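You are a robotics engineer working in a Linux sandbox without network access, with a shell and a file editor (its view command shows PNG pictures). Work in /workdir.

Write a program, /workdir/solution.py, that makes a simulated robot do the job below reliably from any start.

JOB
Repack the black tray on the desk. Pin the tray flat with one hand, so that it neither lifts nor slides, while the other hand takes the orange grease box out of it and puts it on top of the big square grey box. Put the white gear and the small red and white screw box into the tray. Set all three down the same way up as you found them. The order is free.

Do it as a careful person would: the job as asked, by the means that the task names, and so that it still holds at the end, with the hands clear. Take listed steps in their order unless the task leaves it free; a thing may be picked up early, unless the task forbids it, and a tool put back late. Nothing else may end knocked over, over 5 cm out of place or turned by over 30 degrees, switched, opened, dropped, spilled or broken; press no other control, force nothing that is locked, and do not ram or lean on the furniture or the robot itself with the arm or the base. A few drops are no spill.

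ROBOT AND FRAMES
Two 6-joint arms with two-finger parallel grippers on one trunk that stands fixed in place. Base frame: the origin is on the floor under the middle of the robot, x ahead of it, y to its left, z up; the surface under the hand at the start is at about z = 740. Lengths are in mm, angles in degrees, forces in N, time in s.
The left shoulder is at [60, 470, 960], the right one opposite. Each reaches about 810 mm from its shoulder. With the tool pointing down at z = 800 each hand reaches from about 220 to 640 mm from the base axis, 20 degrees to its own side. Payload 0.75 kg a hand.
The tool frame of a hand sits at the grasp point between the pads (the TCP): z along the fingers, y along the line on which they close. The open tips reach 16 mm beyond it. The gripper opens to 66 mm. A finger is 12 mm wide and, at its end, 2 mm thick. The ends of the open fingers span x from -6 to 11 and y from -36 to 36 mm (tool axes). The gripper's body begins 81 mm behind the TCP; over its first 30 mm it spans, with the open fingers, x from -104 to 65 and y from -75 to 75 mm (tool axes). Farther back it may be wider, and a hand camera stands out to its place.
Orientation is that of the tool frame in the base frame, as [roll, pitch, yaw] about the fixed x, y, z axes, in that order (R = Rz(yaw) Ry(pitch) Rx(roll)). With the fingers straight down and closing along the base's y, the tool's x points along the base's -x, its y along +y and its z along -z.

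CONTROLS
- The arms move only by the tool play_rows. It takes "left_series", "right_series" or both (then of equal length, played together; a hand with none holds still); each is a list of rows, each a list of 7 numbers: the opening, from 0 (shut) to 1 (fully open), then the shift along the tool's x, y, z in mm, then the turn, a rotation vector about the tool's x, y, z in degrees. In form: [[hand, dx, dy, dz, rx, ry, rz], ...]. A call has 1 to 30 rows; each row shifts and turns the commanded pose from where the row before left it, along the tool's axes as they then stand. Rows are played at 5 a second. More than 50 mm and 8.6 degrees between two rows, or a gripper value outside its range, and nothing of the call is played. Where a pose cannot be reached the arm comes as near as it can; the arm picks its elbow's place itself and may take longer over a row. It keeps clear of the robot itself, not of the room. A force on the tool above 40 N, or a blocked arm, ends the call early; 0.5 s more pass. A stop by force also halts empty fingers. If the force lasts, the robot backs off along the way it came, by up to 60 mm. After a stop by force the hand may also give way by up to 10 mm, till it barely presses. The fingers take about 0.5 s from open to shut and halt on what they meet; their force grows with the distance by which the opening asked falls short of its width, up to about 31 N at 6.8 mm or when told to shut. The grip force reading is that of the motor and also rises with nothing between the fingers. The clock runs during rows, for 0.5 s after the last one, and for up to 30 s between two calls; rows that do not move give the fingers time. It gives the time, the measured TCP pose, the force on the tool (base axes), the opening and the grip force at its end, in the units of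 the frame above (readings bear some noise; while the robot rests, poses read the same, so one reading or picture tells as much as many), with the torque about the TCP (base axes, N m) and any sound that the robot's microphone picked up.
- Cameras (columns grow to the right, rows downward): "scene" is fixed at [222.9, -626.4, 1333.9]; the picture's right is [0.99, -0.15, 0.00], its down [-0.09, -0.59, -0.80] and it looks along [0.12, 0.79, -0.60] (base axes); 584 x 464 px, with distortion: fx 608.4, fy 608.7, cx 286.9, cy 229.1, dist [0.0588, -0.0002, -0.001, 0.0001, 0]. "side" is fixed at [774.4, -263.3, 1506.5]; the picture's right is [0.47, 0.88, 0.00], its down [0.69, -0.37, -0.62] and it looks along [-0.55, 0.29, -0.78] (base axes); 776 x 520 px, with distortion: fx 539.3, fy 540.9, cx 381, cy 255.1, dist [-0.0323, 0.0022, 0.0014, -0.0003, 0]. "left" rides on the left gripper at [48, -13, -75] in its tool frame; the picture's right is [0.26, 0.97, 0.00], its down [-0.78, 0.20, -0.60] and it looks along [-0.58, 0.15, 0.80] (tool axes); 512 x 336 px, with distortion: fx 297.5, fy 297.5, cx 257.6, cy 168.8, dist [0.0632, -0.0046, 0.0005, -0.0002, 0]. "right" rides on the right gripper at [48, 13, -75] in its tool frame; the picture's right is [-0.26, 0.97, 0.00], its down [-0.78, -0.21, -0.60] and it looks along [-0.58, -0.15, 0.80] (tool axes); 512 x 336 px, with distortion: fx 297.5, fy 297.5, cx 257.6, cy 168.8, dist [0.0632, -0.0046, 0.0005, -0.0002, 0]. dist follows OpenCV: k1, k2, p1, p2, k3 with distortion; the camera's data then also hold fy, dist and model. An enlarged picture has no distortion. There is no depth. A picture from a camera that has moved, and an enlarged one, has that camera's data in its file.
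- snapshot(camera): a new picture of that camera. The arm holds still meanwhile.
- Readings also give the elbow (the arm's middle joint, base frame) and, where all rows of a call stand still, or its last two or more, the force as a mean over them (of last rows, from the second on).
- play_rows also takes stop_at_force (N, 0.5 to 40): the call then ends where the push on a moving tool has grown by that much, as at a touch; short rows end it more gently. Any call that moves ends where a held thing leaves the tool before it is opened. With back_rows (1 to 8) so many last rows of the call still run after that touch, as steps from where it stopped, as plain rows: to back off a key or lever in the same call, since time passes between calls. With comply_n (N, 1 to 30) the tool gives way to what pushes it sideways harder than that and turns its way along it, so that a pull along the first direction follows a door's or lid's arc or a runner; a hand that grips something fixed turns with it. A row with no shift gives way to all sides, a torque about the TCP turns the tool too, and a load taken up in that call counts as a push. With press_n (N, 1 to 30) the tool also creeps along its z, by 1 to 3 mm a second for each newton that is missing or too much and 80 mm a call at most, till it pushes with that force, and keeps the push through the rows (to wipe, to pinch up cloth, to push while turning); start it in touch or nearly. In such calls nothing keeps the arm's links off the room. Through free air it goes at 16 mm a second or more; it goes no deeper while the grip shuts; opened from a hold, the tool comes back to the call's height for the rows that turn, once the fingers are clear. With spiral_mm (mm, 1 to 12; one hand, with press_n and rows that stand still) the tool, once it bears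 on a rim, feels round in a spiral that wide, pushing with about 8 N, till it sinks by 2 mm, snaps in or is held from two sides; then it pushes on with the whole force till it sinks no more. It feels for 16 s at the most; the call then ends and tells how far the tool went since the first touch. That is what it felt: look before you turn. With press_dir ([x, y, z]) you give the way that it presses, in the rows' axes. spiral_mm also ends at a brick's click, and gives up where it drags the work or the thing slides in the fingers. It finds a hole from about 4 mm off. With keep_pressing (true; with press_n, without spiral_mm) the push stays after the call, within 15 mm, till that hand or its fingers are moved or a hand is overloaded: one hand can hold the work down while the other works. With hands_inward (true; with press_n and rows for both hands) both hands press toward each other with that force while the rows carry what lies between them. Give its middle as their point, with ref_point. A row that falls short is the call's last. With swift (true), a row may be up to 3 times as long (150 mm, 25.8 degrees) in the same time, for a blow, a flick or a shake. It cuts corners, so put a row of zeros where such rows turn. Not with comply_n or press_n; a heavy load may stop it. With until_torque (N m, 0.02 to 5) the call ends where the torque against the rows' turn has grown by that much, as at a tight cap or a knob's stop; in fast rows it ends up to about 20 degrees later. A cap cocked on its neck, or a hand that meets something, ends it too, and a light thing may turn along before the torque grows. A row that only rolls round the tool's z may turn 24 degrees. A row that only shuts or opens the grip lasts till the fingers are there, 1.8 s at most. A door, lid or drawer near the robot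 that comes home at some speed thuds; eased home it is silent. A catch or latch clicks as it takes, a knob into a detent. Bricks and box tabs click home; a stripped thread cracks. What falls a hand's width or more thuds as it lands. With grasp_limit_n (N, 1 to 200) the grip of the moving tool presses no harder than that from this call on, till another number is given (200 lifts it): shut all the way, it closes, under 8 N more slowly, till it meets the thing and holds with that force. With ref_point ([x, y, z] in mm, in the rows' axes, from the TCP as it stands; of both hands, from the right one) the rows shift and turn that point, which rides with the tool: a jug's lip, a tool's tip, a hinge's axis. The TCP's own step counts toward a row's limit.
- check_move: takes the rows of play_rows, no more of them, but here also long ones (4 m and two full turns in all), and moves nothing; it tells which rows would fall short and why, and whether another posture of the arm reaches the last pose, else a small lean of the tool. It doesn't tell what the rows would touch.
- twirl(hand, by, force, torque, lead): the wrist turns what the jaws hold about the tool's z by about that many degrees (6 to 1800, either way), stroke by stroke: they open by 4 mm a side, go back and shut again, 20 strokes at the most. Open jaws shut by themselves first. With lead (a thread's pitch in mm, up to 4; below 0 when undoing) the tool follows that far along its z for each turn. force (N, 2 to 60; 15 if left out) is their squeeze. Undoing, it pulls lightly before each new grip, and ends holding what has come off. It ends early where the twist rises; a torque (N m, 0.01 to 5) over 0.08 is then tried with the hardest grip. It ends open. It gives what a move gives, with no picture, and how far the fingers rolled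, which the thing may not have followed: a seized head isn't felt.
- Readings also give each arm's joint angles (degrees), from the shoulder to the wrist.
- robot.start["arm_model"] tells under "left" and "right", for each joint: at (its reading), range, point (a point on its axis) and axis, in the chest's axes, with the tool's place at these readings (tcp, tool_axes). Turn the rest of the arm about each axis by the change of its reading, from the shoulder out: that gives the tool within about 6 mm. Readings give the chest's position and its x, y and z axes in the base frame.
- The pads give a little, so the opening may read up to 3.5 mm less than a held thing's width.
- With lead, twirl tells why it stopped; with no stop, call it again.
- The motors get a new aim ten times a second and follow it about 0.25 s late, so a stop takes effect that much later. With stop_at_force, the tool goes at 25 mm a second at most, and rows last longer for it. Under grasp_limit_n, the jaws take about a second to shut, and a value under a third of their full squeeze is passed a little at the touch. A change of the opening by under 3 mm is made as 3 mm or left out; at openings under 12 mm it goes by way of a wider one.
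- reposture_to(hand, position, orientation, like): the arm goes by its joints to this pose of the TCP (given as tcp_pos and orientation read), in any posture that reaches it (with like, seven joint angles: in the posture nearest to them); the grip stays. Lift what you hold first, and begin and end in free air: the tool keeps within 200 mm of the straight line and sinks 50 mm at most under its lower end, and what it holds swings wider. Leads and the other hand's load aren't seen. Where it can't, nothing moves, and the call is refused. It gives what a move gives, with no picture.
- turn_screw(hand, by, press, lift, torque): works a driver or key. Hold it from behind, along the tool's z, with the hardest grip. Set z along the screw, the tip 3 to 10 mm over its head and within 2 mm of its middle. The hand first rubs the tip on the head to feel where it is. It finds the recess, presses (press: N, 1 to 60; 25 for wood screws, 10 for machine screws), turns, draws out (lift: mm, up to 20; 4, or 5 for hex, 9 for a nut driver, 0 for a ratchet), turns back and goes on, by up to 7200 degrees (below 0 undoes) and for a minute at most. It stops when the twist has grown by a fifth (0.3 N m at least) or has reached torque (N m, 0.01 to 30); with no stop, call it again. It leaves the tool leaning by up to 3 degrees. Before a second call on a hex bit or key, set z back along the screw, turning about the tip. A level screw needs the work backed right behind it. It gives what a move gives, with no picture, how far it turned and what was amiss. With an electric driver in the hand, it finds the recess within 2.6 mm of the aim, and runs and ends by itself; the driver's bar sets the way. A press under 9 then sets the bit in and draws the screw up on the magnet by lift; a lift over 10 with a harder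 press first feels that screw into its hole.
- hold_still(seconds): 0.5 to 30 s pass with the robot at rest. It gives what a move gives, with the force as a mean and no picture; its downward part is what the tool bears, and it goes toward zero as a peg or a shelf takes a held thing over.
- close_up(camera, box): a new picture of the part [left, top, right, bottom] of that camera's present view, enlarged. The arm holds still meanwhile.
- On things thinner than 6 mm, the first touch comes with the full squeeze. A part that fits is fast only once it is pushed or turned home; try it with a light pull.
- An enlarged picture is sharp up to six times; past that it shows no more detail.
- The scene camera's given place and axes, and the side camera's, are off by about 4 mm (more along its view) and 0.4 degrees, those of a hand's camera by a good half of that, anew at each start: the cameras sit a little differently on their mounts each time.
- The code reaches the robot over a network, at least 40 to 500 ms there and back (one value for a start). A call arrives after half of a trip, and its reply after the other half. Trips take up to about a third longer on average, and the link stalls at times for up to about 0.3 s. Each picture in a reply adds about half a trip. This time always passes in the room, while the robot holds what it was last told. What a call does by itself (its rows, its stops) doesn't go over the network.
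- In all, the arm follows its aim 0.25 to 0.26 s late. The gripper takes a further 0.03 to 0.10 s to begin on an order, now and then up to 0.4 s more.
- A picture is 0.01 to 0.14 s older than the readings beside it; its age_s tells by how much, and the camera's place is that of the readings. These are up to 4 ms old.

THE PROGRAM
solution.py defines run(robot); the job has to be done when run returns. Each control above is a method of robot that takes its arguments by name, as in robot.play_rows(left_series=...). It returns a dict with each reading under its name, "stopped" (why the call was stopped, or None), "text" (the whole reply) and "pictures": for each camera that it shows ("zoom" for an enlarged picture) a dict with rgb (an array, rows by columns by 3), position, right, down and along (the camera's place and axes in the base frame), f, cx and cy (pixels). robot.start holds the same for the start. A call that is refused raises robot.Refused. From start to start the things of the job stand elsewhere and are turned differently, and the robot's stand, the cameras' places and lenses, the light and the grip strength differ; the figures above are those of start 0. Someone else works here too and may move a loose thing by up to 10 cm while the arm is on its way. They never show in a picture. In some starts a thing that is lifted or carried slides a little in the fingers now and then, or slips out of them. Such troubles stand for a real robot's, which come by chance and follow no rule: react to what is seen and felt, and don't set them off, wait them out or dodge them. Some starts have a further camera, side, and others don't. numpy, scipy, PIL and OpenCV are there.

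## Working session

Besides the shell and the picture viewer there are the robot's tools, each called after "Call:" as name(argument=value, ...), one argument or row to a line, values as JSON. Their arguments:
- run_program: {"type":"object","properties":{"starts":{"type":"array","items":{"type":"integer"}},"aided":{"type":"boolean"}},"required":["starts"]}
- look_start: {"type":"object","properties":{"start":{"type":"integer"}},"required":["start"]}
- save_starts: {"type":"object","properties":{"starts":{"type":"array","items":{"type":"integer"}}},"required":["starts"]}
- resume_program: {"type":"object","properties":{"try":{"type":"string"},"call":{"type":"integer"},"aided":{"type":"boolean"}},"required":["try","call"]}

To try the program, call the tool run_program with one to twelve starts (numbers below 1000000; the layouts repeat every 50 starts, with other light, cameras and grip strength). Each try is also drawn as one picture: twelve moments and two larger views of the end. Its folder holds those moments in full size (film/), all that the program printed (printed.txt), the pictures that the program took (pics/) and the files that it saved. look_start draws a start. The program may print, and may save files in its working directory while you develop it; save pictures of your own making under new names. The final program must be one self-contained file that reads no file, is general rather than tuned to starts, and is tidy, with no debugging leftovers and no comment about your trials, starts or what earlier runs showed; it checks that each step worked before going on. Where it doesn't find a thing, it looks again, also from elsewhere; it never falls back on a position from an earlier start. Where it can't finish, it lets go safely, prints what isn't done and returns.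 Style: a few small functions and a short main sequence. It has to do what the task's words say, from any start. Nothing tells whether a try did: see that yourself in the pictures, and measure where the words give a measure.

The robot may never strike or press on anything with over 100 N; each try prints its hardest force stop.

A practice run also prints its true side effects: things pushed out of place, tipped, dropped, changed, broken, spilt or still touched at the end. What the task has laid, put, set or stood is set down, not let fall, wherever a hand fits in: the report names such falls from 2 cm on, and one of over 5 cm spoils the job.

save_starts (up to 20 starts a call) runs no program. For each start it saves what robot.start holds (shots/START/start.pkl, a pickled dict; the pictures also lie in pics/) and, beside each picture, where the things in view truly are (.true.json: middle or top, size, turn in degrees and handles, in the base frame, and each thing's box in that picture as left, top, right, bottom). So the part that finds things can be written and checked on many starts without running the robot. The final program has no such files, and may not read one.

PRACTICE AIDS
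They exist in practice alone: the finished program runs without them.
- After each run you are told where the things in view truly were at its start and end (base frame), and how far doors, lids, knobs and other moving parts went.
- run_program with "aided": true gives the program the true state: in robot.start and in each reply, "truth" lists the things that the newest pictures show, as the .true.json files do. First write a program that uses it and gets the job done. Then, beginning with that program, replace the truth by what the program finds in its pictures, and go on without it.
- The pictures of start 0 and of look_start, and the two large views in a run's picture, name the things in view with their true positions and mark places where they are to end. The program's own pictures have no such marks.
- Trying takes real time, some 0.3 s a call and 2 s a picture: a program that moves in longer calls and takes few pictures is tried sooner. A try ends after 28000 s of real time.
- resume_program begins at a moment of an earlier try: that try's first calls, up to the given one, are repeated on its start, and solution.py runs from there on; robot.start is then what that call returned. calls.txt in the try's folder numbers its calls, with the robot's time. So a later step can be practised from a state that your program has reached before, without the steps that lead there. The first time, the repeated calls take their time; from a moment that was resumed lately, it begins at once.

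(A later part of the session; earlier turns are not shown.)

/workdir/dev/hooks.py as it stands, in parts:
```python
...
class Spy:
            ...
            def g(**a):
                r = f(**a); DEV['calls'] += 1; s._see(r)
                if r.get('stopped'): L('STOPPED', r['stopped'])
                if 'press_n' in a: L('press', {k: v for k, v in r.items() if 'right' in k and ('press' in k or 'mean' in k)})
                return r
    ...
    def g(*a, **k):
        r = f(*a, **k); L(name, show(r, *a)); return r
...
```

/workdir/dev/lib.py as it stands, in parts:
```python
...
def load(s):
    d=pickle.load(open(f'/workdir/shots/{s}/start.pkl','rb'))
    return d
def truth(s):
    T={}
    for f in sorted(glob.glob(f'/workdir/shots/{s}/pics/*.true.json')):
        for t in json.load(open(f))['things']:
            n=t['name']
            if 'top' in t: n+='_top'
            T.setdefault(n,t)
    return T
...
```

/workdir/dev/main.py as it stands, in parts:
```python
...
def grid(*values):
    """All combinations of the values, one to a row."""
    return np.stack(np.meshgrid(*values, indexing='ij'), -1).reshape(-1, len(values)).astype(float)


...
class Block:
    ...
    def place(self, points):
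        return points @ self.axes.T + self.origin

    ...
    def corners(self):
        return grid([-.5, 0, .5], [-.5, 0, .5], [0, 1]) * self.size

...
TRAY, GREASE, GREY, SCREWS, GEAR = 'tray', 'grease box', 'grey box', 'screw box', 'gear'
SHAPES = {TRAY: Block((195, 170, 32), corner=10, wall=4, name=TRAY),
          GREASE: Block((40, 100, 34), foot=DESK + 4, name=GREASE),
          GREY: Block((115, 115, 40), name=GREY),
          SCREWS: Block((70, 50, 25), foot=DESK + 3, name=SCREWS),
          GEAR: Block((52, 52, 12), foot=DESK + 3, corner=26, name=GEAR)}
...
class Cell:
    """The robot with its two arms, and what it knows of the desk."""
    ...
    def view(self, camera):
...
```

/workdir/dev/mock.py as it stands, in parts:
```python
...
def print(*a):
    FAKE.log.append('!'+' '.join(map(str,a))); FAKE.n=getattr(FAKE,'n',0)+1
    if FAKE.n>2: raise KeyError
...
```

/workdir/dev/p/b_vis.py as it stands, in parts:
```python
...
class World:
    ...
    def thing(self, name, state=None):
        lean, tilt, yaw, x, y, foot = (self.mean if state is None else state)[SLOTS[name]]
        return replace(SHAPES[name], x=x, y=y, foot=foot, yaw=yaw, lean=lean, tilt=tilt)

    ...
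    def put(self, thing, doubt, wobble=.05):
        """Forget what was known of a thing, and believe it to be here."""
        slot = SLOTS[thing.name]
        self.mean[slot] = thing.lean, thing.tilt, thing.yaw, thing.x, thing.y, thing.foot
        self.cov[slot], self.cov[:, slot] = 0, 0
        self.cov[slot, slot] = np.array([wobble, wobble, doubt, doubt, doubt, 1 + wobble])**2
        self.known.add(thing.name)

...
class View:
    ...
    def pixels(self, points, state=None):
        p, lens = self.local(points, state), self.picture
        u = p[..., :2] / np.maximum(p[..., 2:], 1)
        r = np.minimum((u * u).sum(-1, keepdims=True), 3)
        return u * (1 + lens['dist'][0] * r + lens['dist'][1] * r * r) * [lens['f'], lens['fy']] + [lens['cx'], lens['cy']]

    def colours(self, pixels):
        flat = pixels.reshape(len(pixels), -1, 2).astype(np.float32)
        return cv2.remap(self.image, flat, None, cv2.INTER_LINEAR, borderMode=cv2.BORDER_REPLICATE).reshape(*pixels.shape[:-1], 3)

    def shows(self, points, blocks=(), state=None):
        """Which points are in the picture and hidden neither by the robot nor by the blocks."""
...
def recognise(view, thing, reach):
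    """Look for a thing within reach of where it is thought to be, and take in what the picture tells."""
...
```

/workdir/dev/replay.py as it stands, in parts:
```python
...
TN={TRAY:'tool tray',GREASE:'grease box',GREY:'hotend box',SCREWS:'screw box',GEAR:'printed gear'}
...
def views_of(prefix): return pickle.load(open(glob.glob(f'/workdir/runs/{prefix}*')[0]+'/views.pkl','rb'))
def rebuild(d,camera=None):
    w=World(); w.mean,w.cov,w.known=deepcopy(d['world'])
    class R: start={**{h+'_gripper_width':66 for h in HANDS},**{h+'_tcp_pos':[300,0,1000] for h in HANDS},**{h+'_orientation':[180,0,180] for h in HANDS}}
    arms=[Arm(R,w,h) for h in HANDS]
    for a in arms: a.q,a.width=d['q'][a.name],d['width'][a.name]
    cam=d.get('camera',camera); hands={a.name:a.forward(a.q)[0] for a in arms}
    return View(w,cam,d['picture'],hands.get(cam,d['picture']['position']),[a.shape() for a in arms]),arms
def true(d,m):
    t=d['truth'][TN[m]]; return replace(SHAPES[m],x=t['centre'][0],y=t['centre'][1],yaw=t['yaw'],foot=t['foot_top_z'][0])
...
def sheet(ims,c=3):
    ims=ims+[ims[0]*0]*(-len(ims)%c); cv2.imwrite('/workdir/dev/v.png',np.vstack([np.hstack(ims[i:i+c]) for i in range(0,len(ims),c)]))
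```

```bash
cd /workdir/dev; cat p/e_job.py; cat hooks.py; cat build.sh
```

```text
# ---------------------------------------------------------------- the job

PARKED = {'left': np.array([240., 300, 1020, -50, 0, 0]), 'right': np.array([240., -290, 1020, 50, 0, 0])}
OVERVIEWS = [('left', [260, 90, 940, 0, 0, 5]), ('left', [250, 200, 950, -20, 0, -15]), ('right', [250, -80, 950, 20, 0, -15]),
             ('left', [230, 10, 950, -20, 0, -20]), ('right', [280, -160, 980, 0, 0, 0]), ('right', [270, 20, 940, 40, 0, 5])]
TARGETS = {GREASE: GREY, SCREWS: TRAY, GEAR: TRAY}


class Cell:
    """The robot with its two arms, and what it knows of the desk."""

    def __init__(self, robot):
        self.robot, self.world = robot, World()
        self.room = furniture(Block((), 460, 65))[:2]
        self.left, self.right = self.arms = [Arm(robot, self.world, name) for name in PARKED]
        self.fixed = [name for name in ('scene', 'side') if name in robot.start['pictures']]

    def other(self, arm):
        return self.left if arm is self.right else self.right

    def obstacles(self, but=None, arm=None):
        """The furniture, the things but one, and whichever arm is not this one."""
        others = [self.other(arm).shape().grown(ELBOW_ROOM)] if arm else []
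        return self.room + self.world.things(but) + others

    def travel(self, arm, goal):
        name, load = (arm.held.name, load_of(arm.held, arm.hold)) if arm.held else (None, ())
        corners, risk = route(arm, arm.pose(), goal, self.obstacles(name, arm), arm.width, load)
        if risk > BLOCKED / 2:
            raise Setback(f'no clear way for the {arm.name} hand')
        arm.move(corners, 16 if arm.held else 25)

    def park(self, arm):
        if effort(arm.pose(), PARKED[arm.name]) > 60:
            self.travel(arm, PARKED[arm.name])

    def view(self, camera):
        picture = self.robot.snapshot(camera=camera)['pictures'][camera]
        hands = {arm.name: arm.forward(arm.q)[0] for arm in self.arms}
        for arm in self.arms:
            if arm.held:
                self.world.put(arm.held.held_at(arm.pose(), arm.hold), 10, 10)
        return View(self.world, camera, picture, hands.get(camera, picture['position']), [arm.shape() for arm in self.arms])


def draw_back(cell):
    """Bring both hands from wherever they start to their places above the desk's near edge."""
    for arm in cell.arms:
        pose = arm.pose()
        arm.move([np.r_[min(pose[0], 260), pose[1], max(pose[2], 1000), pose[3:]], PARKED[arm.name]])


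def views(cell):
    """Pictures of the whole desk: from the fixed cameras, then from the hands in several places."""
    yield from map(cell.view, cell.fixed)
    for name, pose in OVERVIEWS:
        arm = getattr(cell, name)
        cell.park(cell.other(arm))
        cell.travel(arm, np.array(pose, float))
        yield cell.view(name)
        yield cell.view('scene')


def survey(cell, names, pictures):
    """Search pictures for things until all are found. Gives those that are still missing."""
    missing = list(names)
    for view in pictures if missing else ():
        missing = [name for name in missing if not spot(cell, view, name)]
        if not missing:
            break
    return missing


def spot(cell, view, name):
    """Look for a thing where it was last seen, then all over the desk."""
    world = cell.world
    if name == TRAY and view.camera in cell.fixed:
        return False
    if name in world.known and recognise(view, world.thing(name), 0):
        return True
    if not recognise(view, replace(SHAPES[name], x=420, y=60), 330):
        return False
    if name == TRAY and len(cell.room) == 2:
        cell.room = furniture(world.thing(TRAY))
    return True


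def find(cell, *names):
    missing = survey(cell, names, views(cell))
    if missing:
        raise Setback('cannot find the ' + ' or the '.join(missing))


def inspect(cell, arm, name):
    """Look at a thing from near by with this hand's camera; search for it if it is gone."""
    for _ in range(2):
        thing = cell.world.thing(name)
        cell.park(cell.other(arm))
        arm.grip(OPEN)
        cell.travel(arm, vantage(arm, thing, 200 + thing.size[0] / 2, cell.obstacles(arm=arm)))
        if recognise(cell.view(arm.name), thing, 130):
            return cell.world.thing(name)
        find(cell, name)
    raise Setback(f'the {arm.name} hand cannot see the {name}')


def sight(cell, arm, name):
    """Check with the hand's camera that a thing is about where it was."""
    view, thing = cell.view(arm.name), cell.world.thing(name)
    if not recognise(view, thing, 0) and not recognise(view, thing, 30):
        raise Setback(f'the {name} is not under the {arm.name} hand')
    return cell.world.thing(name)


def take(cell, arm, thing, grasp):
    """Take the thing, correcting the grasp by what the hand's camera sees on the way down."""
    width, opening, height = GRIPS[thing.name]
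    hold, clear = thing.local_hand(grasp), thing.size[2] - height + 5
    arm.grip(opening)
    cell.travel(arm, grasp + (LIFT + 10) * UP)
    for above in (clear + 12, clear):
        thing = sight(cell, arm, thing.name)
        grasp = arm.unwound(thing.place_hand(hold))
        arm.move(grasp + above * UP, 8)
    for _ in range(3):
        if abs((arm.pose() - grasp)[:3] @ tool_axes(grasp * [1, 1, 1, 1, 0, 0])[:, 1]) > (opening - width) / 4:
            arm.move([grasp + (clear + 14) * UP, grasp + clear * UP], 8)
    arm.sink(grasp)
    if arm.pose()[2] > grasp[2] + 6:
        raise Setback(f'the fingers do not get down beside the {thing.name}')
    arm.grip(0)
    if abs(arm.width - width + 2) > 7:
        raise Setback(f'the fingers missed the {thing.name}')
    arm.held, arm.hold = thing, hold_on(thing, grasp + (arm.pose() - grasp) * UP)
    arm.move(grasp + LIFT * UP, 10)


def set_down(cell, arm, pose, above):
    """Lower the held thing from so far above a pose until it stands, and let go."""
    thing = arm.held
    arm.move([pose + above * UP, pose + 16 * UP], 8)
    if arm.sink(pose, 16):
        raise Setback(f'the {thing.name} finds nothing to stand on')
    if arm.pose()[2] > pose[2] + 22:
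        raise Setback(f'something is in the way of the {thing.name}')
    cell.world.put(replace(thing.held_at(pose, arm.hold), lean=0, tilt=0), 8)
    arm.move(arm.pose())
    arm.grip(GRIPS[thing.name][0] + LET_GO)
    arm.held = None
    arm.rise(LIFT + 5)


def transfer(cell, option, thing, target):
    """Carry out a plan, and see where the thing has come to stand."""
    arm, pose, name = option.arm, option.landing, thing.name
    take(cell, arm, thing, option.grasp)
    cell.travel(arm, pose + clearance(target) * UP)
    view = cell.view(arm.name)
    if recognise(view, cell.world.thing(name), 0):
        arm.hold = cell.world.thing(name).local_hand(arm.pose())
    if target.name:
        if not recognise(view, target, 0):
            recognise(view, target, 130)
        target = cell.world.thing(target.name)
    risk, pose = landing(arm, arm.hold, thing, target, cell.obstacles(name, arm), pose, 1 / 30)
    set_down(cell, arm, pose, clearance(target))
    recognise(cell.view(arm.name), cell.world.thing(name), 40)


def pin(cell, arm, pose):
    """Press the tray onto the desk with the shut fingers."""
    arm.grip(0)
    cell.travel(arm, pose + LIFT * UP)
    arm.move(pose + 30 * UP, 8)
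    arm.move(pose + 18 * UP, 8)
    arm.press_down(8)
    if abs(arm.pose()[2] - pose[2]) > 22:
        raise Setback('the fingers missed the tray')


def unpack(cell):
    """Pin the tray with the right hand while the left moves the grease box onto the grey box."""
    inspect(cell, cell.left, GREY)
    inspect(cell, cell.right, GREASE)
    grease, grey, tray = (cell.world.thing(name) for name in (GREASE, GREY, TRAY))
    option = plan_pinned(cell.left, cell.right, grease, grey, tray, cell.obstacles(GREASE))
    if not option.arm:
        raise Setback('no room for both hands at the tray')
    pin(cell, cell.right, option.pin)
    transfer(cell, option, grease, grey)
    cell.right.rise(45)
    cell.park(cell.right)


def pack(cell, name):
    """Put a thing into the tray; the right hand first brings it nearer if that is much easier."""
    option = plan(cell.arms, cell.world.thing(name), cell.world.thing(TRAY), cell.obstacles(name))
    arm, target = (cell.right, RELAY) if option.risk > 2.8 and name not in cell.relayed else (option.arm or cell.left, None)
    thing = inspect(cell, arm, name)
    target = target or cell.world.thing(TRAY)
    option = plan([arm], thing, target, cell.obstacles(name))
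    if not option.arm:
        raise Setback(f'no way to move the {name}')
    transfer(cell, option, thing, target)
    if target is RELAY:
        cell.relayed.add(name)


def let_go(cell):
    """After a setback: put back what a hand still holds, and lift both hands clear."""
    for arm in cell.arms:
        if arm.held and arm.width > GRIPS[arm.held.name][0] - 12:
            pose = arm.unwound(arm.held.place_hand(arm.hold))
            arm.rise(20)
            cell.travel(arm, pose + LIFT * UP)
            set_down(cell, arm, pose, LIFT)
        elif arm.held:
            below = arm.held.held_at(arm.pose(), arm.hold)
            cell.world.put(replace(SHAPES[below.name], x=below.x, y=below.y, yaw=below.yaw), 40)
            arm.held = None
        elif arm.width > 10:
            arm.grip(max(arm.opening, min(arm.width + LET_GO, OPEN)))
        arm.rise(np.clip(860 - arm.pose()[2], 0, 70))


def in_place(world, name):
    thing, target = world.thing(name), world.thing(TARGETS[name])
    return thing.axes[2, 2] > .99 and abs(thing.foot - target.seat) < 6 and target.outside(thing.origin) < -20


def run(robot):
    cell = Cell(robot)
    cell.relayed = set()
    missing = survey(cell, [GREY, SCREWS, GREASE, GEAR], map(cell.view, cell.fixed))
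    draw_back(cell)
    find(cell, TRAY, *missing)
    for attempt in range(9):
        todo = [name for name in TARGETS if not in_place(cell.world, name)]
        if not todo:
            break
        try:
            unpack(cell) if todo[0] == GREASE else pack(cell, todo[0])
        except (Setback, robot.Refused) as setback:
            print(setback)
            let_go(cell)
    for arm in cell.arms:
        cell.park(arm)


# ---- dev hooks
import pickle, traceback
np.set_printoptions(suppress=True, linewidth=200, precision=1)
TN = {TRAY: 'tool tray', GREASE: 'grease box', GREY: 'hotend box', SCREWS: 'screw box', GEAR: 'printed gear'}
DEV = {'truth': {}, 'n': 0, 'views': [], 't': 0, 'calls': 0}
def F(v, d=0): return '[' + ' '.join(f'{a:.{d}f}' for a in np.ravel(v)) + ']'
LOGF = open('log.txt', 'w')
_print = print
def L(*a): _print(f"{DEV['calls']:3d} {DEV['t']:5.0f}", *a, file=LOGF, flush=True)
class Spy:
    def __init__(s, robot): s._r = robot; s._see(robot.start)
    def _see(s, r):
        DEV['t'] = r.get('time_s', DEV['t']); DEV['reply'] = {**DEV.get('reply', {}), **r}; DEV['last'] = r
        for t in r.get('truth') or []:
            if 'centre' in t: DEV['truth'][t['name']] = t
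    def __getattr__(s, k):
        f = getattr(s._r, k)
        if k in ('play_rows', 'snapshot', 'hold_still', 'check_move', 'close_up'):
            def g(**a):
                r = f(**a); DEV['calls'] += 1; s._see(r)
                if r.get('stopped'): L('STOPPED', r['stopped'])
                if 'press_n' in a: L('press', {k: v for k, v in r.items() if 'right' in k and ('press' in k or 'mean' in k)})
                return r
            return g
        return f
_recognise = recognise
def recognise(view, thing, reach):
    recognise.dbg = []; fit.dbg = None; before = deepcopy(view.world)
    ok = _recognise(view, thing, reach); w = view.world; t = DEV['truth'].get(TN[thing.name]); e = ''
    if ok:
        n = w.thing(thing.name)
        e = 'at ' + F([n.x, n.y, n.foot, n.yaw]) + (F([n.lean, n.tilt]) if abs(n.lean) + abs(n.tilt) > .5 else '') + ' cam ' + F(w.mean[SLOTS[view.camera]], 1)
        if t: e += ' err ' + F([n.x - t['centre'][0], n.y - t['centre'][1], n.foot - t['foot_top_z'][0], wrap(n.yaw - t['yaw'], SYMMETRY[thing.name])], 1)
    if t and t['foot_top_z'][1] - t['foot_top_z'][0] > thing.size[2] + 1.5 + 8 * (thing.name == GEAR): e += f" TILTED {t['foot_top_z']}"
    DEV['n'] += 1
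    L(f"see#{DEV['n']}", view.camera, thing.name, reach, 'OK' if ok else 'NO', ' '.join('(%.2f %d %.2f %.0f %.2f)' % d for d in recognise.dbg), e)
    im = view.picture['rgb'][:, :, ::-1].copy()
    if fit.dbg:
        for a, b, s_, h_ in zip(*(recognise.fit if ok else fit.dbg)):
            if s_: cv2.line(im, tuple((a * 16).astype(int)), tuple((b * 16).astype(int)), (0, 255, 0) if h_ > .4 else (0, 0, 255), 1, cv2.LINE_AA, 4)
    cv2.putText(im, f"{DEV['n']} {view.camera} {thing.name} {ok}", (5, 20), 0, .6, (255, 255, 0), 2)
    cv2.imwrite(f"see{DEV['n']:02d}.jpg", im)
    DEV['views'].append(dict(camera=view.camera, picture={k: v for k, v in view.picture.items()}, pivot=view.pivot, hiding=(view.hiding.centres, view.hiding.radii), world=(before.mean, before.cov, before.known),
                             thing=dict(thing.__dict__), reach=reach, ok=ok, truth=dict(DEV['truth']), q={a.name: a.q for a in DEV['cell'].arms}, width={a.name: a.width for a in DEV['cell'].arms}))
    return ok
_move = Arm.move
def move(s, corners, step=25, pressing=False):
    goal = np.reshape(corners, (-1, 6))[-1]
    _move(s, corners, step, pressing); r = DEV['reply']
    L('  move', s.name[0], F(goal), 'off', F(s.pose() - goal, 1), 'F', F(r[s.name + '_ft_force']), 'w %.1f' % s.width, 'P' * pressing)
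Arm.move = move
def traced(cls, name, show):
    f = getattr(cls, name) if cls else globals()[name]
    def g(*a, **k):
        r = f(*a, **k); L(name, show(r, *a)); return r
    setattr(cls, name, g) if cls else globals().__setitem__(name, g)
traced(Arm, 'grip', lambda r, s, o: f"{s.name[0]} {o} -> {s.width} force {DEV['reply'][s.name + '_grip_force']}")
traced(Arm, 'press_down', lambda r, s, o: f"{F(s.pose(), 1)} F {F(DEV['reply'][s.name + '_ft_force'])}")
traced(None, 'plan_pinned', lambda r, *a: f"{r.risk:.1f} pin {F(r.pin)} grasp {F(r.grasp)} land {F(r.landing)}" if r.arm else 'NONE')
traced(None, 'transfer', lambda r, c, o, t, *a: f"{t.name} risk {o.risk:.1f} done")
def tray_truth(tag):
    r = DEV['last']; DEV['cell'].robot.snapshot(camera='right'); t = DEV['truth'][TN[TRAY]]
    L('TRAY', tag, t['centre'], t['yaw'], t['foot_top_z'], r.get('right_still pressing with'), F(DEV['cell'].right.pose(), 1), F(DEV['reply']['right_ft_force']), 'pic', DEV['calls']); DEV['views'].append(dict(tag=tag, picture=dict(DEV['last']['pictures']['right']), world=deepcopy((DEV['cell'].world.mean, DEV['cell'].world.cov, DEV['cell'].world.known)), truth=dict(DEV['truth']), q={a.name: a.q for a in DEV['cell'].arms}, width={a.name: a.width for a in DEV['cell'].arms}))
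def after(name, tag, cls=None):
    f = getattr(cls, name) if cls else globals()[name]
    def g(*a, **k):
        r = f(*a, **k)
        if 'truth' in DEV['reply'] and DEV['cell'].right.width < 5 and DEV['cell'].right.pose()[2] < 880: tray_truth(tag)
        return r
    setattr(cls, name, g) if cls else globals().__setitem__(name, g)
after('pin', 'pinned'); after('take', 'taken'); after('set_down', 'set')
_pd = Arm.press_down
def pd(s, f):
    if 'truth' in DEV['reply']: tray_truth('hover')
    _pd(s, f)
Arm.press_down = pd
def print(*a): L('PRINT', *a); _print(*a)
_Cell = Cell.__init__
def init(s, robot): _Cell(s, robot); DEV['cell'] = s
Cell.__init__ = init
_run = run
def run(robot):
    try: _run(Spy(robot))
    except Exception:
        L(traceback.format_exc()); _print(traceback.format_exc()[-200:])
    pickle.dump(DEV['views'], open('views.pkl', 'wb'))
cd /workdir/dev; cat p/a_geo.py p/b_vis.py p/c_arm.py p/d_plan.py p/e_job.py > main.py
if [ "$1" = clean ]; then cp main.py ../solution.py; else cat main.py hooks.py > ../solution.py; fi
python -m py_compile ../solution.py && wc -l main.py; rm -rf ../__pycache__
```

```bash
cd /workdir/dev; cat replay.py t_dbg.py lib.py mock.py smoke.py sheet.py t_start.py; ls ../runs ../shots | head -120
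```

```text
"""Helpers to rebuild views from runs."""
exec(open('/workdir/dev/main.py').read())
import pickle,glob,sys,time
cv2.setNumThreads(1); np.set_printoptions(suppress=True,precision=1,linewidth=200)
TN={TRAY:'tool tray',GREASE:'grease box',GREY:'hotend box',SCREWS:'screw box',GEAR:'printed gear'}
recognise.dbg=[]
def views_of(prefix): return pickle.load(open(glob.glob(f'/workdir/runs/{prefix}*')[0]+'/views.pkl','rb'))
def rebuild(d,camera=None):
    w=World(); w.mean,w.cov,w.known=deepcopy(d['world'])
    class R: start={**{h+'_gripper_width':66 for h in HANDS},**{h+'_tcp_pos':[300,0,1000] for h in HANDS},**{h+'_orientation':[180,0,180] for h in HANDS}}
    arms=[Arm(R,w,h) for h in HANDS]
    for a in arms: a.q,a.width=d['q'][a.name],d['width'][a.name]
    cam=d.get('camera',camera); hands={a.name:a.forward(a.q)[0] for a in arms}
    return View(w,cam,d['picture'],hands.get(cam,d['picture']['position']),[a.shape() for a in arms]),arms
def true(d,m):
    t=d['truth'][TN[m]]; return replace(SHAPES[m],x=t['centre'][0],y=t['centre'][1],yaw=t['yaw'],foot=t['foot_top_z'][0])
def err(w,d,m):
    a,b=w.thing(m),true(d,m); return np.array([a.x-b.x,a.y-b.y,wrap(a.yaw-b.yaw,SYMMETRY[m])])
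def dbg(): s=' '.join('%d:%.2f/%.0f/%.2f'%x[1:] for x in recognise.dbg[:4]); recognise.dbg.clear(); return s
def overlay(v,f=None):
    im=v.picture['rgb'][:,:,::-1].copy()
    for a,b,s_,h_ in zip(*(f or fit.dbg)):
        if s_: cv2.line(im,tuple((a*16).astype(int)),tuple((b*16).astype(int)),(0,255,0) if h_>.4 else (0,0,255),1,cv2.LINE_AA,4)
    return cv2.resize(im,(512,336))
def sheet(ims,c=3):
    ims=ims+[ims[0]*0]*(-len(ims)%c); cv2.imwrite('/workdir/dev/v.png',np.vstack([np.hstack(ims[i:i+c]) for i in range(0,len(ims),c)]))
exec(open('replay.py').read()); ims=[]
import lib
def test(tag,v,T):
    w=v.world; g=w.thing(GREASE); search.all=[]; recognise.dbg.clear(); ok=recognise(v,replace(SHAPES[TRAY],x=g.x,y=g.y),80); s=search.all[0]; t=w.thing(TRAY); g=w.thing(GREASE)
    off=np.array([g.x-T[GREASE].x,g.y-T[GREASE].y,0])+[T[TRAY].x,T[TRAY].y,T[TRAY].yaw]
    e=lambda p: np.r_[np.array(p[:2])-off[:2],wrap(p[2]-off[2],180)].round().astype(int)
    return f'{tag} {s[0]:.2f}{e(s[1:])} {recognise.dbg[0][2] if recognise.dbg else 0:.2f} '+(f'OK{e([t.x,t.y,t.yaw])}' if ok else 'no')
for p,k,k0 in [('010',4,4),('011',6,4),('013_start32',4,4),('014',4,4),('014',5,4),('011',7,4)]:
    V=views_of(p); d=dict(V[k]); d['world']=V[k0]['world']; v,_=rebuild(d); w=v.world; o=''
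    for m in (GREY,GREASE,SCREWS):
        t=w.thing(m)
        if v.shows(t.place(t.corners()[1::2])).mean()>.5: recognise(v,t,45)
    print(test(p,v,{m:true(d,m) for m in (GREASE,TRAY)}))
def one(n):
    class R:
        start=lib.load(n)
        def snapshot(camera): return {'pictures':R.start['pictures']}
    tr=lib.truth(n); T={m:replace(SHAPES[m],x=tr[k]['centre'][0],y=tr[k]['centre'][1],yaw=tr[k]['yaw']) for m,k in TN.items()}; o=f'{n:2d}'
    for cam in ('scene','left'):
        c=Cell(R); w=c.world
        for m in (GREY,SCREWS,GREASE): w.put(T[m],2)
        v=c.view(cam); k=sum(recognise(v,T[m],30) for m in (GREY,SCREWS,GREASE)); vis=v.shows(T[TRAY].place(T[TRAY].corners())).mean()
        if k and vis>.5: o+=' | '+test(f'{cam[:2]} v{vis:.1f}',v,T)
    return o
from multiprocessing import Pool
for m in Pool(2).imap(one,range(30)): print(m)
import pickle, json, glob, os, numpy as np
def load(s):
    d=pickle.load(open(f'/workdir/shots/{s}/start.pkl','rb'))
    return d
def truth(s):
    T={}
    for f in sorted(glob.glob(f'/workdir/shots/{s}/pics/*.true.json')):
        for t in json.load(open(f))['things']:
            n=t['name']
            if 'top' in t: n+='_top'
            T.setdefault(n,t)
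    return T
import cv2
def proj(c,P):
    P=np.asarray(P,float)-c['position']
    z=P@c['along']; x=P@c['right']/z; y=P@c['down']/z
    d=c.get('dist')
    if d is not None:
        r=x*x+y*y; k=1+d[0]*r+d[1]*r*r
        x,y=x*k+2*d[2]*x*y+d[3]*(r+2*x*x), y*k+d[2]*(r+2*y*y)+2*d[3]*x*y
    return np.stack([c['cx']+c['f']*x,c['cy']+c.get('fy',c['f'])*y],-1)
def off(s):
    return np.array(truth(s)['printer door']['centre'])-[475,410,1046]
def line(im,c,a,b,col,k=1):
    P=np.linspace(a,b,12)
    if ((P-c['position'])@c['along']).min()<20: return
    u=(proj(c,P)+0.5)*k-0.5
    if np.abs(u).max()>5000: return
    cv2.polylines(im,[(u*16).astype(np.int32)],False,col,1,cv2.LINE_AA,4)
def box(im,c,lo,hi,col,k=1,R=np.eye(3),t=0):
    import itertools
    V=[np.array(v) for v in itertools.product(*zip(lo,hi))]
    for i in range(8):
        for j in range(i):
            if bin(i^j).count('1')==1: line(im,c,R@V[i]+t,R@V[j]+t,col,k)
def ray(c,u):
    K=np.array([[c['f'],0,c['cx']],[0,c.get('fy',c['f']),c['cy']],[0,0,1]])
    x,y=cv2.undistortPoints(np.array([[u]],float),K,np.array(c.get('dist',np.zeros(5)),float))[0,0]
    d=c['along']+x*c['right']+y*c['down']; return d/np.linalg.norm(d)
def tri(obs,room=True):
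    A=np.zeros((3,3));b=np.zeros(3);L=[]
    for s,cn,u in obs:
        c=load(s)['pictures'][cn]; d=ray(c,u); p=c['position']-(off(s) if room else 0)
        M=np.eye(3)-np.outer(d,d); A+=M;b+=M@p;L.append((M,p))
    X=np.linalg.solve(A,b); return X.round(),[round(float(np.linalg.norm(M@(X-p)))) for M,p in L]
"""Kinematic stand-in for the robot: dead bands, crude contacts, truth instead of pictures."""
import sys,time,traceback,os
exec(open('/workdir/dev/main.py').read())
import lib
from multiprocessing import Pool
cv2.setNumThreads(1)
TN={TRAY:'tool tray',GREASE:'grease box',GREY:'hotend box',SCREWS:'screw box',GEAR:'printed gear'}
def f(p,d=0): return ' '.join(f'{v:.{d}f}' for v in np.ravel(p))
class Fake:
    class Refused(Exception): pass
    def __init__(s,n,shift=None):
        s.start=lib.load(n); tr=lib.truth(n); s.t=0; s.calls=0; s.pics=0; s.log=[]; s.w=World(); s.worst={}
        s.T={m:replace(SHAPES[m],x=tr[k]['centre'][0],y=tr[k]['centre'][1],yaw=tr[k]['yaw'],name=m) for m,k in TN.items()}
        o=lib.off(n); s.room=furniture(Block((1,1,1),525+o[0],113+o[1]))
        s.A={h:Arm(s,s.w,h) for h in('left','right')}; s.cmd={h:a.forward(a.q)[:2] for h,a in s.A.items()}; s.held={}; s.floor={}
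    def reply(s):
        r={'stopped':None,'text':'','time_s':s.t}
        for h,a in s.A.items():
            p,R,_=a.forward(a.q); r[h+'_tcp_pos']=p; r[h+'_orientation']=Rotation.from_matrix(R).as_euler('xyz',degrees=True); r[h+'_gripper_width']=a.width; r[h+'_grip_force']=0; r[h+'_ft_force']=[0,0,0]
        return r
    def support(s,t):
        z=740
        for o in s.T.values():
            if o is not t and o.outside(np.array([t.x,t.y,0]))<0: z=max(z,o.seat) if o.foot<t.foot+10 and o.name!=t.name else z
        return max(z,743)
    def play_rows(s,left_series=None,right_series=None,press_n=None,**k):
        h='left' if left_series else 'right'; a=s.A[h]; rows=np.array(left_series or right_series); s.calls+=1; s.t+=len(rows)/5+.7
        assert len(rows)<=30 and np.linalg.norm(rows[:,1:4],axis=1).max()<=50 and np.linalg.norm(rows[:,4:],axis=1).max()<=8.6 and 0<=rows[0,0]<=1
        for r in rows:
            p,R=s.cmd[h]; p=p+R@r[1:4]; R=R@Rotation.from_rotvec(r[4:],degrees=True).as_matrix()
            if press_n: p=p-[0,0,min(max(a.pose()[2]-784,0),6)]
            s.cmd[h]=p,R; qc=a.inverse(p,R); a.q=np.clip(a.q,qc-DEAD_BAND,qc+DEAD_BAND); w=r[0]*66; P=a.pose()
            if h in s.held:
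                n,t0,P0=s.held[h]; d=P[3]-P0[3]; c=P[:3]+rot('Z',d)@(t0.place(np.zeros(3))-P0[:3]); t=s.T[n]=replace(t0,x=c[0],y=c[1],foot=c[2],yaw=t0.yaw+d)
                z=s.support(t)
                if t.foot<z: P[2]+=z-t.foot; a.q=a.joints(P); t=s.T[n]=replace(t,foot=z)
                if w>a.width: s.log.append(f'{h[0]}:{n[:5]} fall {t.foot-z:.0f}'); s.T[n]=replace(t,foot=z); del s.held[h]
            if h not in s.held:
                tip=P[:3]+10*tool_axes(P)[:,2]; near=[n for n in GRIPS if s.T[n].distance(tip)<0 and w<GRIPS[n][0]]
                a.width=w
                if near: s.held[h]=(near[0],replace(s.T[near[0]]),P); a.width=GRIPS[near[0]][0]-2
            B=a.shape(); o=s.A['left' if h=='right' else 'right'].shape()
            for name,ob in [('arm',o)]+[(f'room{i}',b) for i,b in enumerate(s.room) if i>0]:
                g=ob.distance(B.centres)-B.radii; s.worst[name]=min(s.worst.get(name,(99,)),(g.min(),f'{h[0]}#{g.argmin()}@{f(P)}'))
        return s.reply()
    def snapshot(s,camera):
        s.pics+=1; pic=dict(s.start['pictures'][camera])
        if camera in s.A:
            a=s.A[camera]; p,R,_=a.forward(a.q); p0=np.array(s.start[camera+'_tcp_pos']); M=R@Rotation.from_euler('xyz',s.start[camera+'_orientation'],degrees=True).as_matrix().T
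            pic['position']=p+M@(pic['position']-p0)
            for k in('right','down','along'): pic[k]=M@pic[k]
        return {'pictures':{camera:pic},'truth':s.reply().get('truth')}
def recognise(view,thing,reach):
    t=FAKE.T[thing.name]; top=t.place(t.corners()[1::2])
    seen=view.shows(top,[o for o in FAKE.T.values() if o is not t]).mean()
    ok=np.hypot(t.x-thing.x,t.y-thing.y)<max(reach*1.4,10) and seen>(.6 if reach>60 else .4) and (abs(t.foot-thing.foot)<10 or reach>0)
    if view.camera in('scene','side') and FAKE.calls==0: ok=True
    if ok: view.world.put(replace(t,yaw=thing.yaw+wrap(t.yaw-thing.yaw,SYMMETRY[t.name])),1)
    elif reach and not any(a.held for a in CELL.arms): FAKE.log.append(f'NO {view.camera} {thing.name} {seen:.2f}')
    return ok
_transfer=transfer
def transfer(cell,option,*a,**k):
    FAKE.log.append(f'| {option.arm.name[0]} {option.risk:.1f} [{f(option.grasp[3:])}]>{option.landing[3]:.0f}'+(f' pin[{f(option.pin[:2]-[FAKE.T[TRAY].x,FAKE.T[TRAY].y])} {f(option.pin[3:])}]' if getattr(option,'pin',None) is not None else ''))
    return _transfer(cell,option,*a,**k)
def print(*a):
    FAKE.log.append('!'+' '.join(map(str,a))); FAKE.n=getattr(FAKE,'n',0)+1
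    if FAKE.n>2: raise KeyError
_ci=Cell.__init__
def ci(s,r):
    global CELL; CELL=s; _ci(s,r)
Cell.__init__=ci
def one(n):
    global FAKE
    FAKE=Fake(n); t0=time.time()
    try: run(FAKE)
    except Setback as e: FAKE.log.append('!!! '+str(e))
    except KeyError: pass
    except Exception: FAKE.log.append(traceback.format_exc())
    T=FAKE.T; ok=all(T[TARGETS[m]].outside(T[m].place(T[m].corners()*.8)).max()<0 for m in TARGETS)
    return f"{n:2d} {'ok ' if ok else 'BAD'} "+' '.join(l for l in FAKE.log if not l.endswith('fall 0'))+f" | {FAKE.t:.0f}s {FAKE.calls}c {FAKE.pics}p cpu{time.time()-t0:.0f} "+' '.join(f'{k}:{v[0]:.0f}({v[1]})' for k,v in FAKE.worst.items() if v[0]<3)
if __name__=='__main__':
    for m in Pool(2).imap(one,[int(a) for a in sys.argv[1:]] or range(50)): sys.stdout.write(m+'\n')
"""Run the hooked build against the mock robot with truth-based recognition, to catch slips in the hooks."""
import os,sys,re
os.makedirs('/tmp/smoke',exist_ok=True); sys.path.insert(0,'/workdir/dev'); os.chdir('/tmp/smoke')
src=open('/workdir/dev/mock.py').read().split("if __name__")[0]; exec(src)
FAKE=Fake(2); del print
_r=Fake.reply
def reply(s):
    r=_r(s); r['truth']=[dict(name=TN[m],centre=[t.x,t.y,t.foot+10],yaw=t.yaw,foot_top_z=[t.foot,t.top]) for m,t in s.T.items()]; return r
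Fake.reply=reply
exec(open('/workdir/dev/hooks.py').read()); run(FAKE)
s=open('log.txt').read(); sys.stdout.write('smoke: '+(s[s.index('Traceback'):][-900:] if 'Traceback' in s else f'ok {len(s.splitlines())} lines')+'\n')
import sys,cv2,glob,numpy as np
d=glob.glob(f'/workdir/runs/{sys.argv[1]}*')[0]; fs=[f'{d}/see{int(n):02d}.jpg' for n in sys.argv[2:]] or sorted(glob.glob(d+'/see*.jpg'))
ims=[cv2.resize(cv2.imread(f),(512,336),interpolation=cv2.INTER_AREA) for f in fs]; c=3 if len(ims)>4 else 2; ims+=[ims[0]*0]*(-len(ims)%c)
cv2.imwrite('/workdir/dev/v.png',np.vstack([np.hstack(ims[i:i+c]) for i in range(0,len(ims),c)]))
import sys,time
exec(open('/workdir/dev/main.py').read())
import lib
from multiprocessing import Pool
cv2.setNumThreads(1)
TN={TRAY:'tool tray',GREASE:'grease box',GREY:'hotend box',SCREWS:'screw box',GEAR:'printed gear'}
def one(n):
    class R:
        start=lib.load(n)
        def snapshot(camera): return {'pictures':R.start['pictures']}
    c=Cell(R); tr=lib.truth(n); w=c.world; out=f'{n:2d}'
    def rec(v,t,reach):
        recognise.dbg=[]; t0=time.time(); ok=recognise(v,t,reach); g=w.thing(t.name); T=tr[TN[t.name]]
        d=np.array([g.x,g.y])-T['centre'][:2]; G=w.thing(GREASE); d0=np.array([G.x,G.y])-tr[TN[GREASE]]['centre'][:2]
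        return ok,f' {v.camera[:2]}:{t.name[:5]} '+('' if ok else 'NO ')+' '.join('%.2f/%.2f'%(x[2],x[4]) for x in recognise.dbg[:3])+(f' e{np.linalg.norm(d-d0):.0f},{wrap(g.yaw-T["yaw"],SYMMETRY[t.name]):.0f}' if ok and t.name==TRAY else '')
    v=c.view('scene')
    for m in (GREY,SCREWS,GREASE,GEAR):
        ok,s=rec(v,replace(SHAPES[m],x=420,y=60),330)
        if not ok: out+=s
    if GREASE not in w.known: return out
    g=w.thing(GREASE); keep=deepcopy((w.mean,w.cov,w.known))
    out+=rec(v,replace(SHAPES[TRAY],x=g.x,y=g.y),80)[1]
    for cam in HANDS:
        w.mean,w.cov,w.known=deepcopy(keep); v=c.view(cam); k=0
        for m in (GREY,SCREWS,GREASE):
            t=w.thing(m)
            if m in w.known and v.shows(t.place(t.corners()[1::2])).mean()>.6:
                ok,s=rec(v,t,45); k+=ok
                if not ok: out+=s
        g=w.thing(GREASE); t=replace(SHAPES[TRAY],x=tr[TN[TRAY]]['centre'][0],y=tr[TN[TRAY]]['centre'][1],yaw=90)
        if k and v.shows(t.place(t.corners())).mean()>.6: out+=f' |{k}'+rec(v,replace(SHAPES[TRAY],x=g.x,y=g.y),80)[1]
    return out
if __name__=='__main__':
    for m in Pool(2).imap(one,[int(a) for a in sys.argv[1:]] or range(30)): print(m,flush=True)
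../runs:
004_start0
005_start0
006_start12
006_start2
006_start3
007_start1
007_start12
007_start17
008_start2
009_start2
010_start2
011_start2
012_start32
012_start4
012_start7
013_start32
013_start7
014_start7

../shots:
0
1
10
11
12
13
14
15
16
17
18
19
2
20
21
22
23
24
25
26
27
28
29
3
30
31
32
33
34
35
36
37
38
39
4
40
41
42
43
44
45
46
47
48
49
5
50
51
52
53
54
55
56
57
58
59
6
7
8
9
```

View /workdir/start0/pics/000_scene.png

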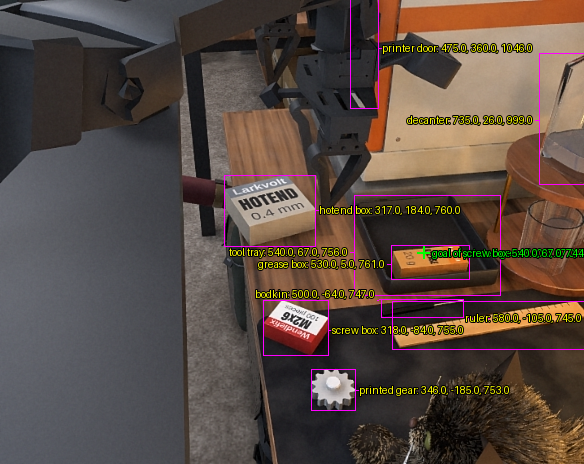

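View /workdir/dev/v.png

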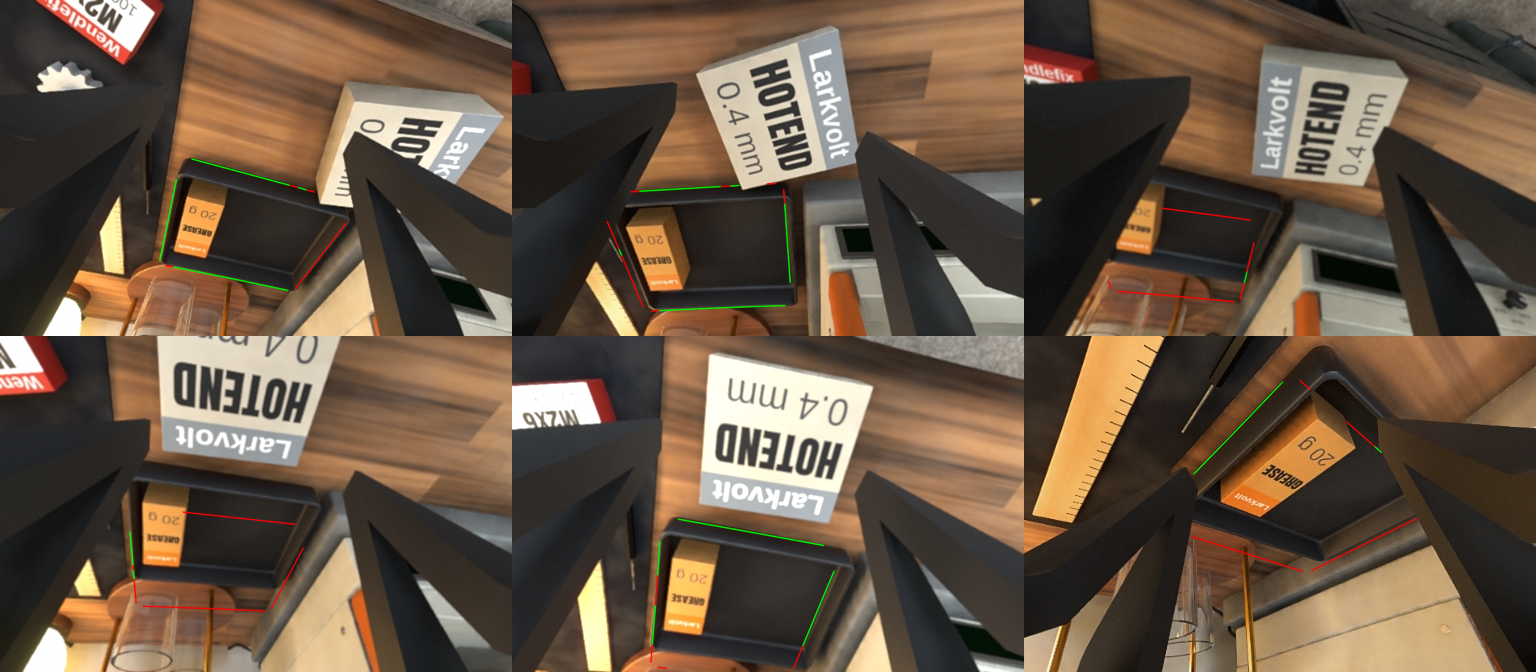

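```bash
cd /workdir/dev; export OMP_NUM_THREADS=1 OPENBLAS_NUM_THREADS=1; cat > /tmp/st.py <<'E'
import sys; sys.path.insert(0,'/workdir/dev')
import lib, numpy as np
for n in range(60):
    tr=lib.truth(n); t=tr['tool tray']; g=tr['grease box']; a=np.radians(t['yaw']); R=np.array([[np.cos(a),-np.sin(a)],[np.sin(a),np.cos(a)]])
    d=(np.array(g['centre'][:2])-t['centre'][:2])@R
    f=lambda k: '%4.0f %4.0f %4.0f'%(*tr[k]['centre'][:2],tr[k]['yaw']) if k in tr else '-'
    print(n,'T',f('tool tray'),'| g',d.round(0),round((g['yaw']-t['yaw']+180)%360-180),'| grey',f('hotend box'),'| scr',f('screw box'),'| gear',f('printed gear'), 'side' in lib.load(n)['pictures'])
E
python /tmp/st.py
```

```text
0 T  540   67  -90 | g [ 62. -10.] 0 | grey  317  184   16 | scr  318  -84  142 | gear  346 -185 -116 True
1 T  540  117  -90 | g [ 62. -10.] 0 | grey  353  102  174 | scr  377  -27   72 | gear  357 -111 -168 True
2 T  490  117  -90 | g [ 62. -10.] 0 | grey  322  211   12 | scr  276  -57 -114 | gear  364  -84  -90 True
3 T  490  117  -90 | g [ 62. -10.] 0 | grey  277  152  134 | scr  318  -20   -5 | gear  288 -137 -167 True
4 T  540  167  -90 | g [ 62. -10.] 0 | grey  354  335   79 | scr  289  -28  -87 | gear  351 -103   89 True
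5 T  540   67  -90 | g [ 62. -10.] 0 | grey  339  222  157 | scr  308  -99 -144 | gear  354 -190 -139 True
6 T  490  117  -90 | g [ 62. -10.] 0 | grey  297   99  -84 | scr  273  -15   -4 | gear  381 -133 -110 True
7 T  490  117  -90 | g [ 62. -10.] 0 | grey  305  106  -87 | scr  326  -65  -72 | gear  412 -157   95 True
8 T  490  117  -90 | g [ 62. -10.] 0 | grey  280  255  -31 | scr  253  -26 -112 | gear  252 -115   41 True
9 T  540   67  -90 | g [ 62. -10.] 0 | grey  331  140  145 | scr  307  -83   29 | gear  452 -166   54 True
10 T  490  117  -90 | g [ 62. -10.] 0 | grey  314  279  -60 | scr  266  -40   -1 | gear  359  -88 -149 True
11 T  490  117  -90 | g [ 62. -10.] 0 | grey  308  175  116 | scr  268  -33  -57 | gear  286 -151   52 True
12 T  540  117  -90 | g [ 62. -10.] 0 | grey  349  253  103 | scr  295  -84   78 | gear  478 -148  -31 True
13 T  540  124   89 | g [ 62. -10.] 0 | grey  373   87 -174 | scr  378  -30 -105 | gear  324 -119  111 True
14 T  490  117  -90 | g [ 62. -10.] 0 | grey  294  112   86 | scr  324  -48   53 | gear  243 -145   -4 True
15 T  490  117  -90 | g [ 62. -10.] 0 | grey  283  255   -4 | scr  262  -63  132 | gear  309 -153   12 True
16 T  490  117  -90 | g [ 62. -10.] 0 | grey  296  116  -22 | scr  334  -39   27 | gear  276 -122  156 True
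17 T  540  117  -90 | g [ 62. -10.] 0 | grey  351  238   45 | scr  303 -118    5 | gear  381  -74 -175 True
18 T  540   67  -90 | g [ 62. -10.] 0 | grey  329   91 -131 | scr  331  -91  156 | gear  430 -198 -122 True
19 T  490  117  -90 | g [ 62. -10.] 0 | grey  302  183 -146 | scr  276  -43  172 | gear  411 -160  -78 True
20 T  490  167  -90 | g [ 62. -10.] 0 | grey  285  133   15 | scr  298    0  143 | gear  351 -104   35 True
21 T  490  167  -90 | g [ 62. -10.] 0 | grey  295  304 -163 | scr  280   21   14 | gear  355 -101 -140 True
22 T  490  117  -90 | g [ 62. -10.] 0 | grey  294  274 -173 | scr  273  -58  -56 | gear  277 -146  -98 True
23 T  490  117  -90 | g [ 62. -10.] 0 | grey  308  189  -82 | scr  284  -33   -7 | gear  248 -119   69 True
24 T  490  167  -90 | g [ 62. -10.] 0 | grey  312  161  -73 | scr  287   -4  178 | gear  359 -106 -142 True
25 T  540   67  -90 | g [ 62. -10.] 0 | grey  361   88  -91 | scr  299  -82  114 | gear  402 -140   55 True
26 T  490  117  -90 | g [ 62. -10.] 0 | grey  281  255   28 | scr  276  -31  -99 | gear  259 -141  -44 True
27 T  459  106    1 | g [ 62. -10.] 0 | grey  266  131  -94 | scr  285  -46  161 | gear  282 -145   85 True
28 T  467  118  -93 | g [ 63. -10.] 0 | grey  297  266   -3 | scr  282  -54   -8 | gear  408 -147  -57 True
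29 T  490  167  -90 | g [ 62. -10.] 0 | grey  285  323  -43 | scr  281   -1   26 | gear  377  -88 -166 True
30 T  472  125  -93 | g [ 63. -10.] 0 | grey  289  170  117 | scr  249  -82  157 | gear  340  -76  -71 True
31 T  490  167  -90 | g [ 62. -10.] 0 | grey  294  242  -84 | scr  328   35    5 | gear  438  -77    9 True
32 T  540   67  -90 | g [ 62. -10.] 0 | grey  338  158 -169 | scr  382  -75   95 | gear  407 -196  180 True
33 T  525  101  179 | g [ 62. -10.] 0 | grey  328  209  107 | scr  334  -33   59 | gear  349 -157  -21 True
34 T  540   67  -90 | g [ 62. -10.] 0 | grey  331   41 -107 | scr  342 -106  107 | gear  452 -181  -37 True
35 T  490  117  -90 | g [ 62. -10.] 0 | grey  291  223  177 | scr  263 -143   -2 | gear  380 -137   32 True
36 T  540  117  -90 | g [ 62. -10.] 0 | grey  325  104   61 | scr  335  -45  169 | gear  338 -146  179 True
37 T  540  117  -90 | g [ 62. -10.] 0 | grey  372   78   84 | scr  382  -64    5 | gear  448 -152   79 True
38 T  490  167  -90 | g [ 62. -10.] 0 | grey  319  131  -89 | scr  263  -22  -68 | gear  438  -68   40 True
39 T  475  119   86 | g [ 62. -10.] 0 | grey  275  216   27 | scr  359 -145 -145 | gear  251 -142  -26 True
40 T  540  117  -90 | g [ 62. -10.] 0 | grey  354  269  -67 | scr  300  -92  101 | gear  427 -145  -76 True
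41 T  540  117  -90 | g [ 62. -10.] 0 | grey  363  265  -23 | scr  360  -50  -96 | gear  420 -142 -156 True
42 T  490  117  -90 | g [ 62. -10.] 0 | grey  311   90  180 | scr  303  -52  -97 | gear  345 -157  147 True
43 T  490  117  -90 | g [ 62. -10.] 0 | grey  277  192  -30 | scr  245 -104  113 | gear  334  -78 -173 True
44 T  478  125  -87 | g [ 63. -10.] 0 | grey  297  180   72 | scr  267  -25 -146 | gear  394 -116  180 True
45 T  490  117  -90 | g [ 62. -10.] 0 | grey  272  240  -97 | scr  333  -37   32 | gear  330 -117  -87 True
46 T  490  117  -90 | g [ 62. -10.] 0 | grey  267  171  169 | scr  247  -98   97 | gear  380 -136  -60 True
47 T  520   65    1 | g [ 62. -10.] 0 | grey  324   82   14 | scr  342  -95  -98 | gear  368 -176  -15 True
48 T  490  117  -90 | g [ 62. -10.] 0 | grey  306  121 -137 | scr  337  -46  123 | gear  309 -137  110 True
49 T  490  117  -90 | g [ 62. -10.] 0 | grey  313  179   98 | scr  253  -44   89 | gear  376 -121  -14 True
50 T  540   67  -90 | g [ 62. -10.] 0 | grey  317  184   16 | scr  318  -84  142 | gear  346 -185 -116 True
51 T  540  117  -90 | g [ 62. -10.] 0 | grey  353  102  174 | scr  377  -27   72 | gear  357 -111 -168 True
52 T  490  117  -90 | g [ 62. -10.] 0 | grey  322  211   12 | scr  276  -57 -114 | gear  364  -84  -90 True
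53 T  490  117  -90 | g [ 62. -10.] 0 | grey  277  152  134 | scr  318  -20   -5 | gear  288 -137 -167 True
54 T  540  167  -90 | g [ 62. -10.] 0 | grey  354  335   79 | scr  289  -28  -87 | gear  351 -103   89 True
55 T  540   67  -90 | g [ 62. -10.] 0 | grey  339  222  158 | scr  308  -99 -144 | gear  354 -190 -139 True
56 T  490  117  -90 | g [ 62. -10.] 0 | grey  297   99  -84 | scr  273  -15   -4 | gear  381 -133 -110 True
57 T  490  117  -90 | g [ 62. -10.] 0 | grey  305  106  -87 | scr  326  -65  -72 | gear  412 -157   95 True
58 T  490  117  -90 | g [ 62. -10.] 0 | grey  280  255  -31 | scr  253  -26 -112 | gear  252 -115   41 True
59 T  540   67  -90 | g [ 62. -10.] 0 | grey  331  140  145 | scr  307  -83   29 | gear  452 -166   54 True
```

```bash
cd /workdir/dev; export OMP_NUM_THREADS=1 OPENBLAS_NUM_THREADS=1; cat > /tmp/rect.py <<'E'
import sys; sys.path.insert(0,'/workdir/dev')
exec(open('/workdir/dev/replay.py').read()); import lib
ims=[]
def rect(v,t,z):
    g=grid(np.arange(-115,115,.9),np.arange(-128,128,1.0),0).reshape(256,256,3)[...,[1,0,2]]
    P=t.place(g+[0,0,z]); im=v.colours(v.pixels(P)); return (255*(im/255).clip(0,1)**.55)[:,:,::-1].astype(np.uint8)
for n in [0,3,5,8,13,20,27,33,41]:
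    class R:
        start=lib.load(n)
        def snapshot(camera): return {'pictures':R.start['pictures']}
    tr=lib.truth(n); T={m:replace(SHAPES[m],x=tr[k]['centre'][0],y=tr[k]['centre'][1],yaw=tr[k]['yaw']) for m,k in TN.items()}
    for cam in ('scene','left'):
        c=Cell(R); w=c.world
        for m in (GREY,SCREWS,GREASE): w.put(T[m],2)
        v=c.view(cam); k=sum(recognise(v,T[m],30) for m in (GREY,SCREWS,GREASE)); ims.append(rect(v,T[TRAY],32))
for p,k,k0 in [('010',4,4),('011',6,4),('013_start32',4,4),('014',4,4),('014',5,4),('011',7,4)]:
    V=views_of(p); d=dict(V[k]); d['world']=V[k0]['world']; v,_=rebuild(d); w=v.world
    for m in (GREY,GREASE,SCREWS): w.put(true(d,m),2)
    for m in (GREY,GREASE,SCREWS):
        t=w.thing(m)
        if v.shows(t.place(t.corners()[1::2])).mean()>.5: recognise(v,t,45)
    ims.append(rect(v,true(d,TRAY),32))
sheet(ims,6)
E
python /tmp/rect.py
```

```text
(no output)
```

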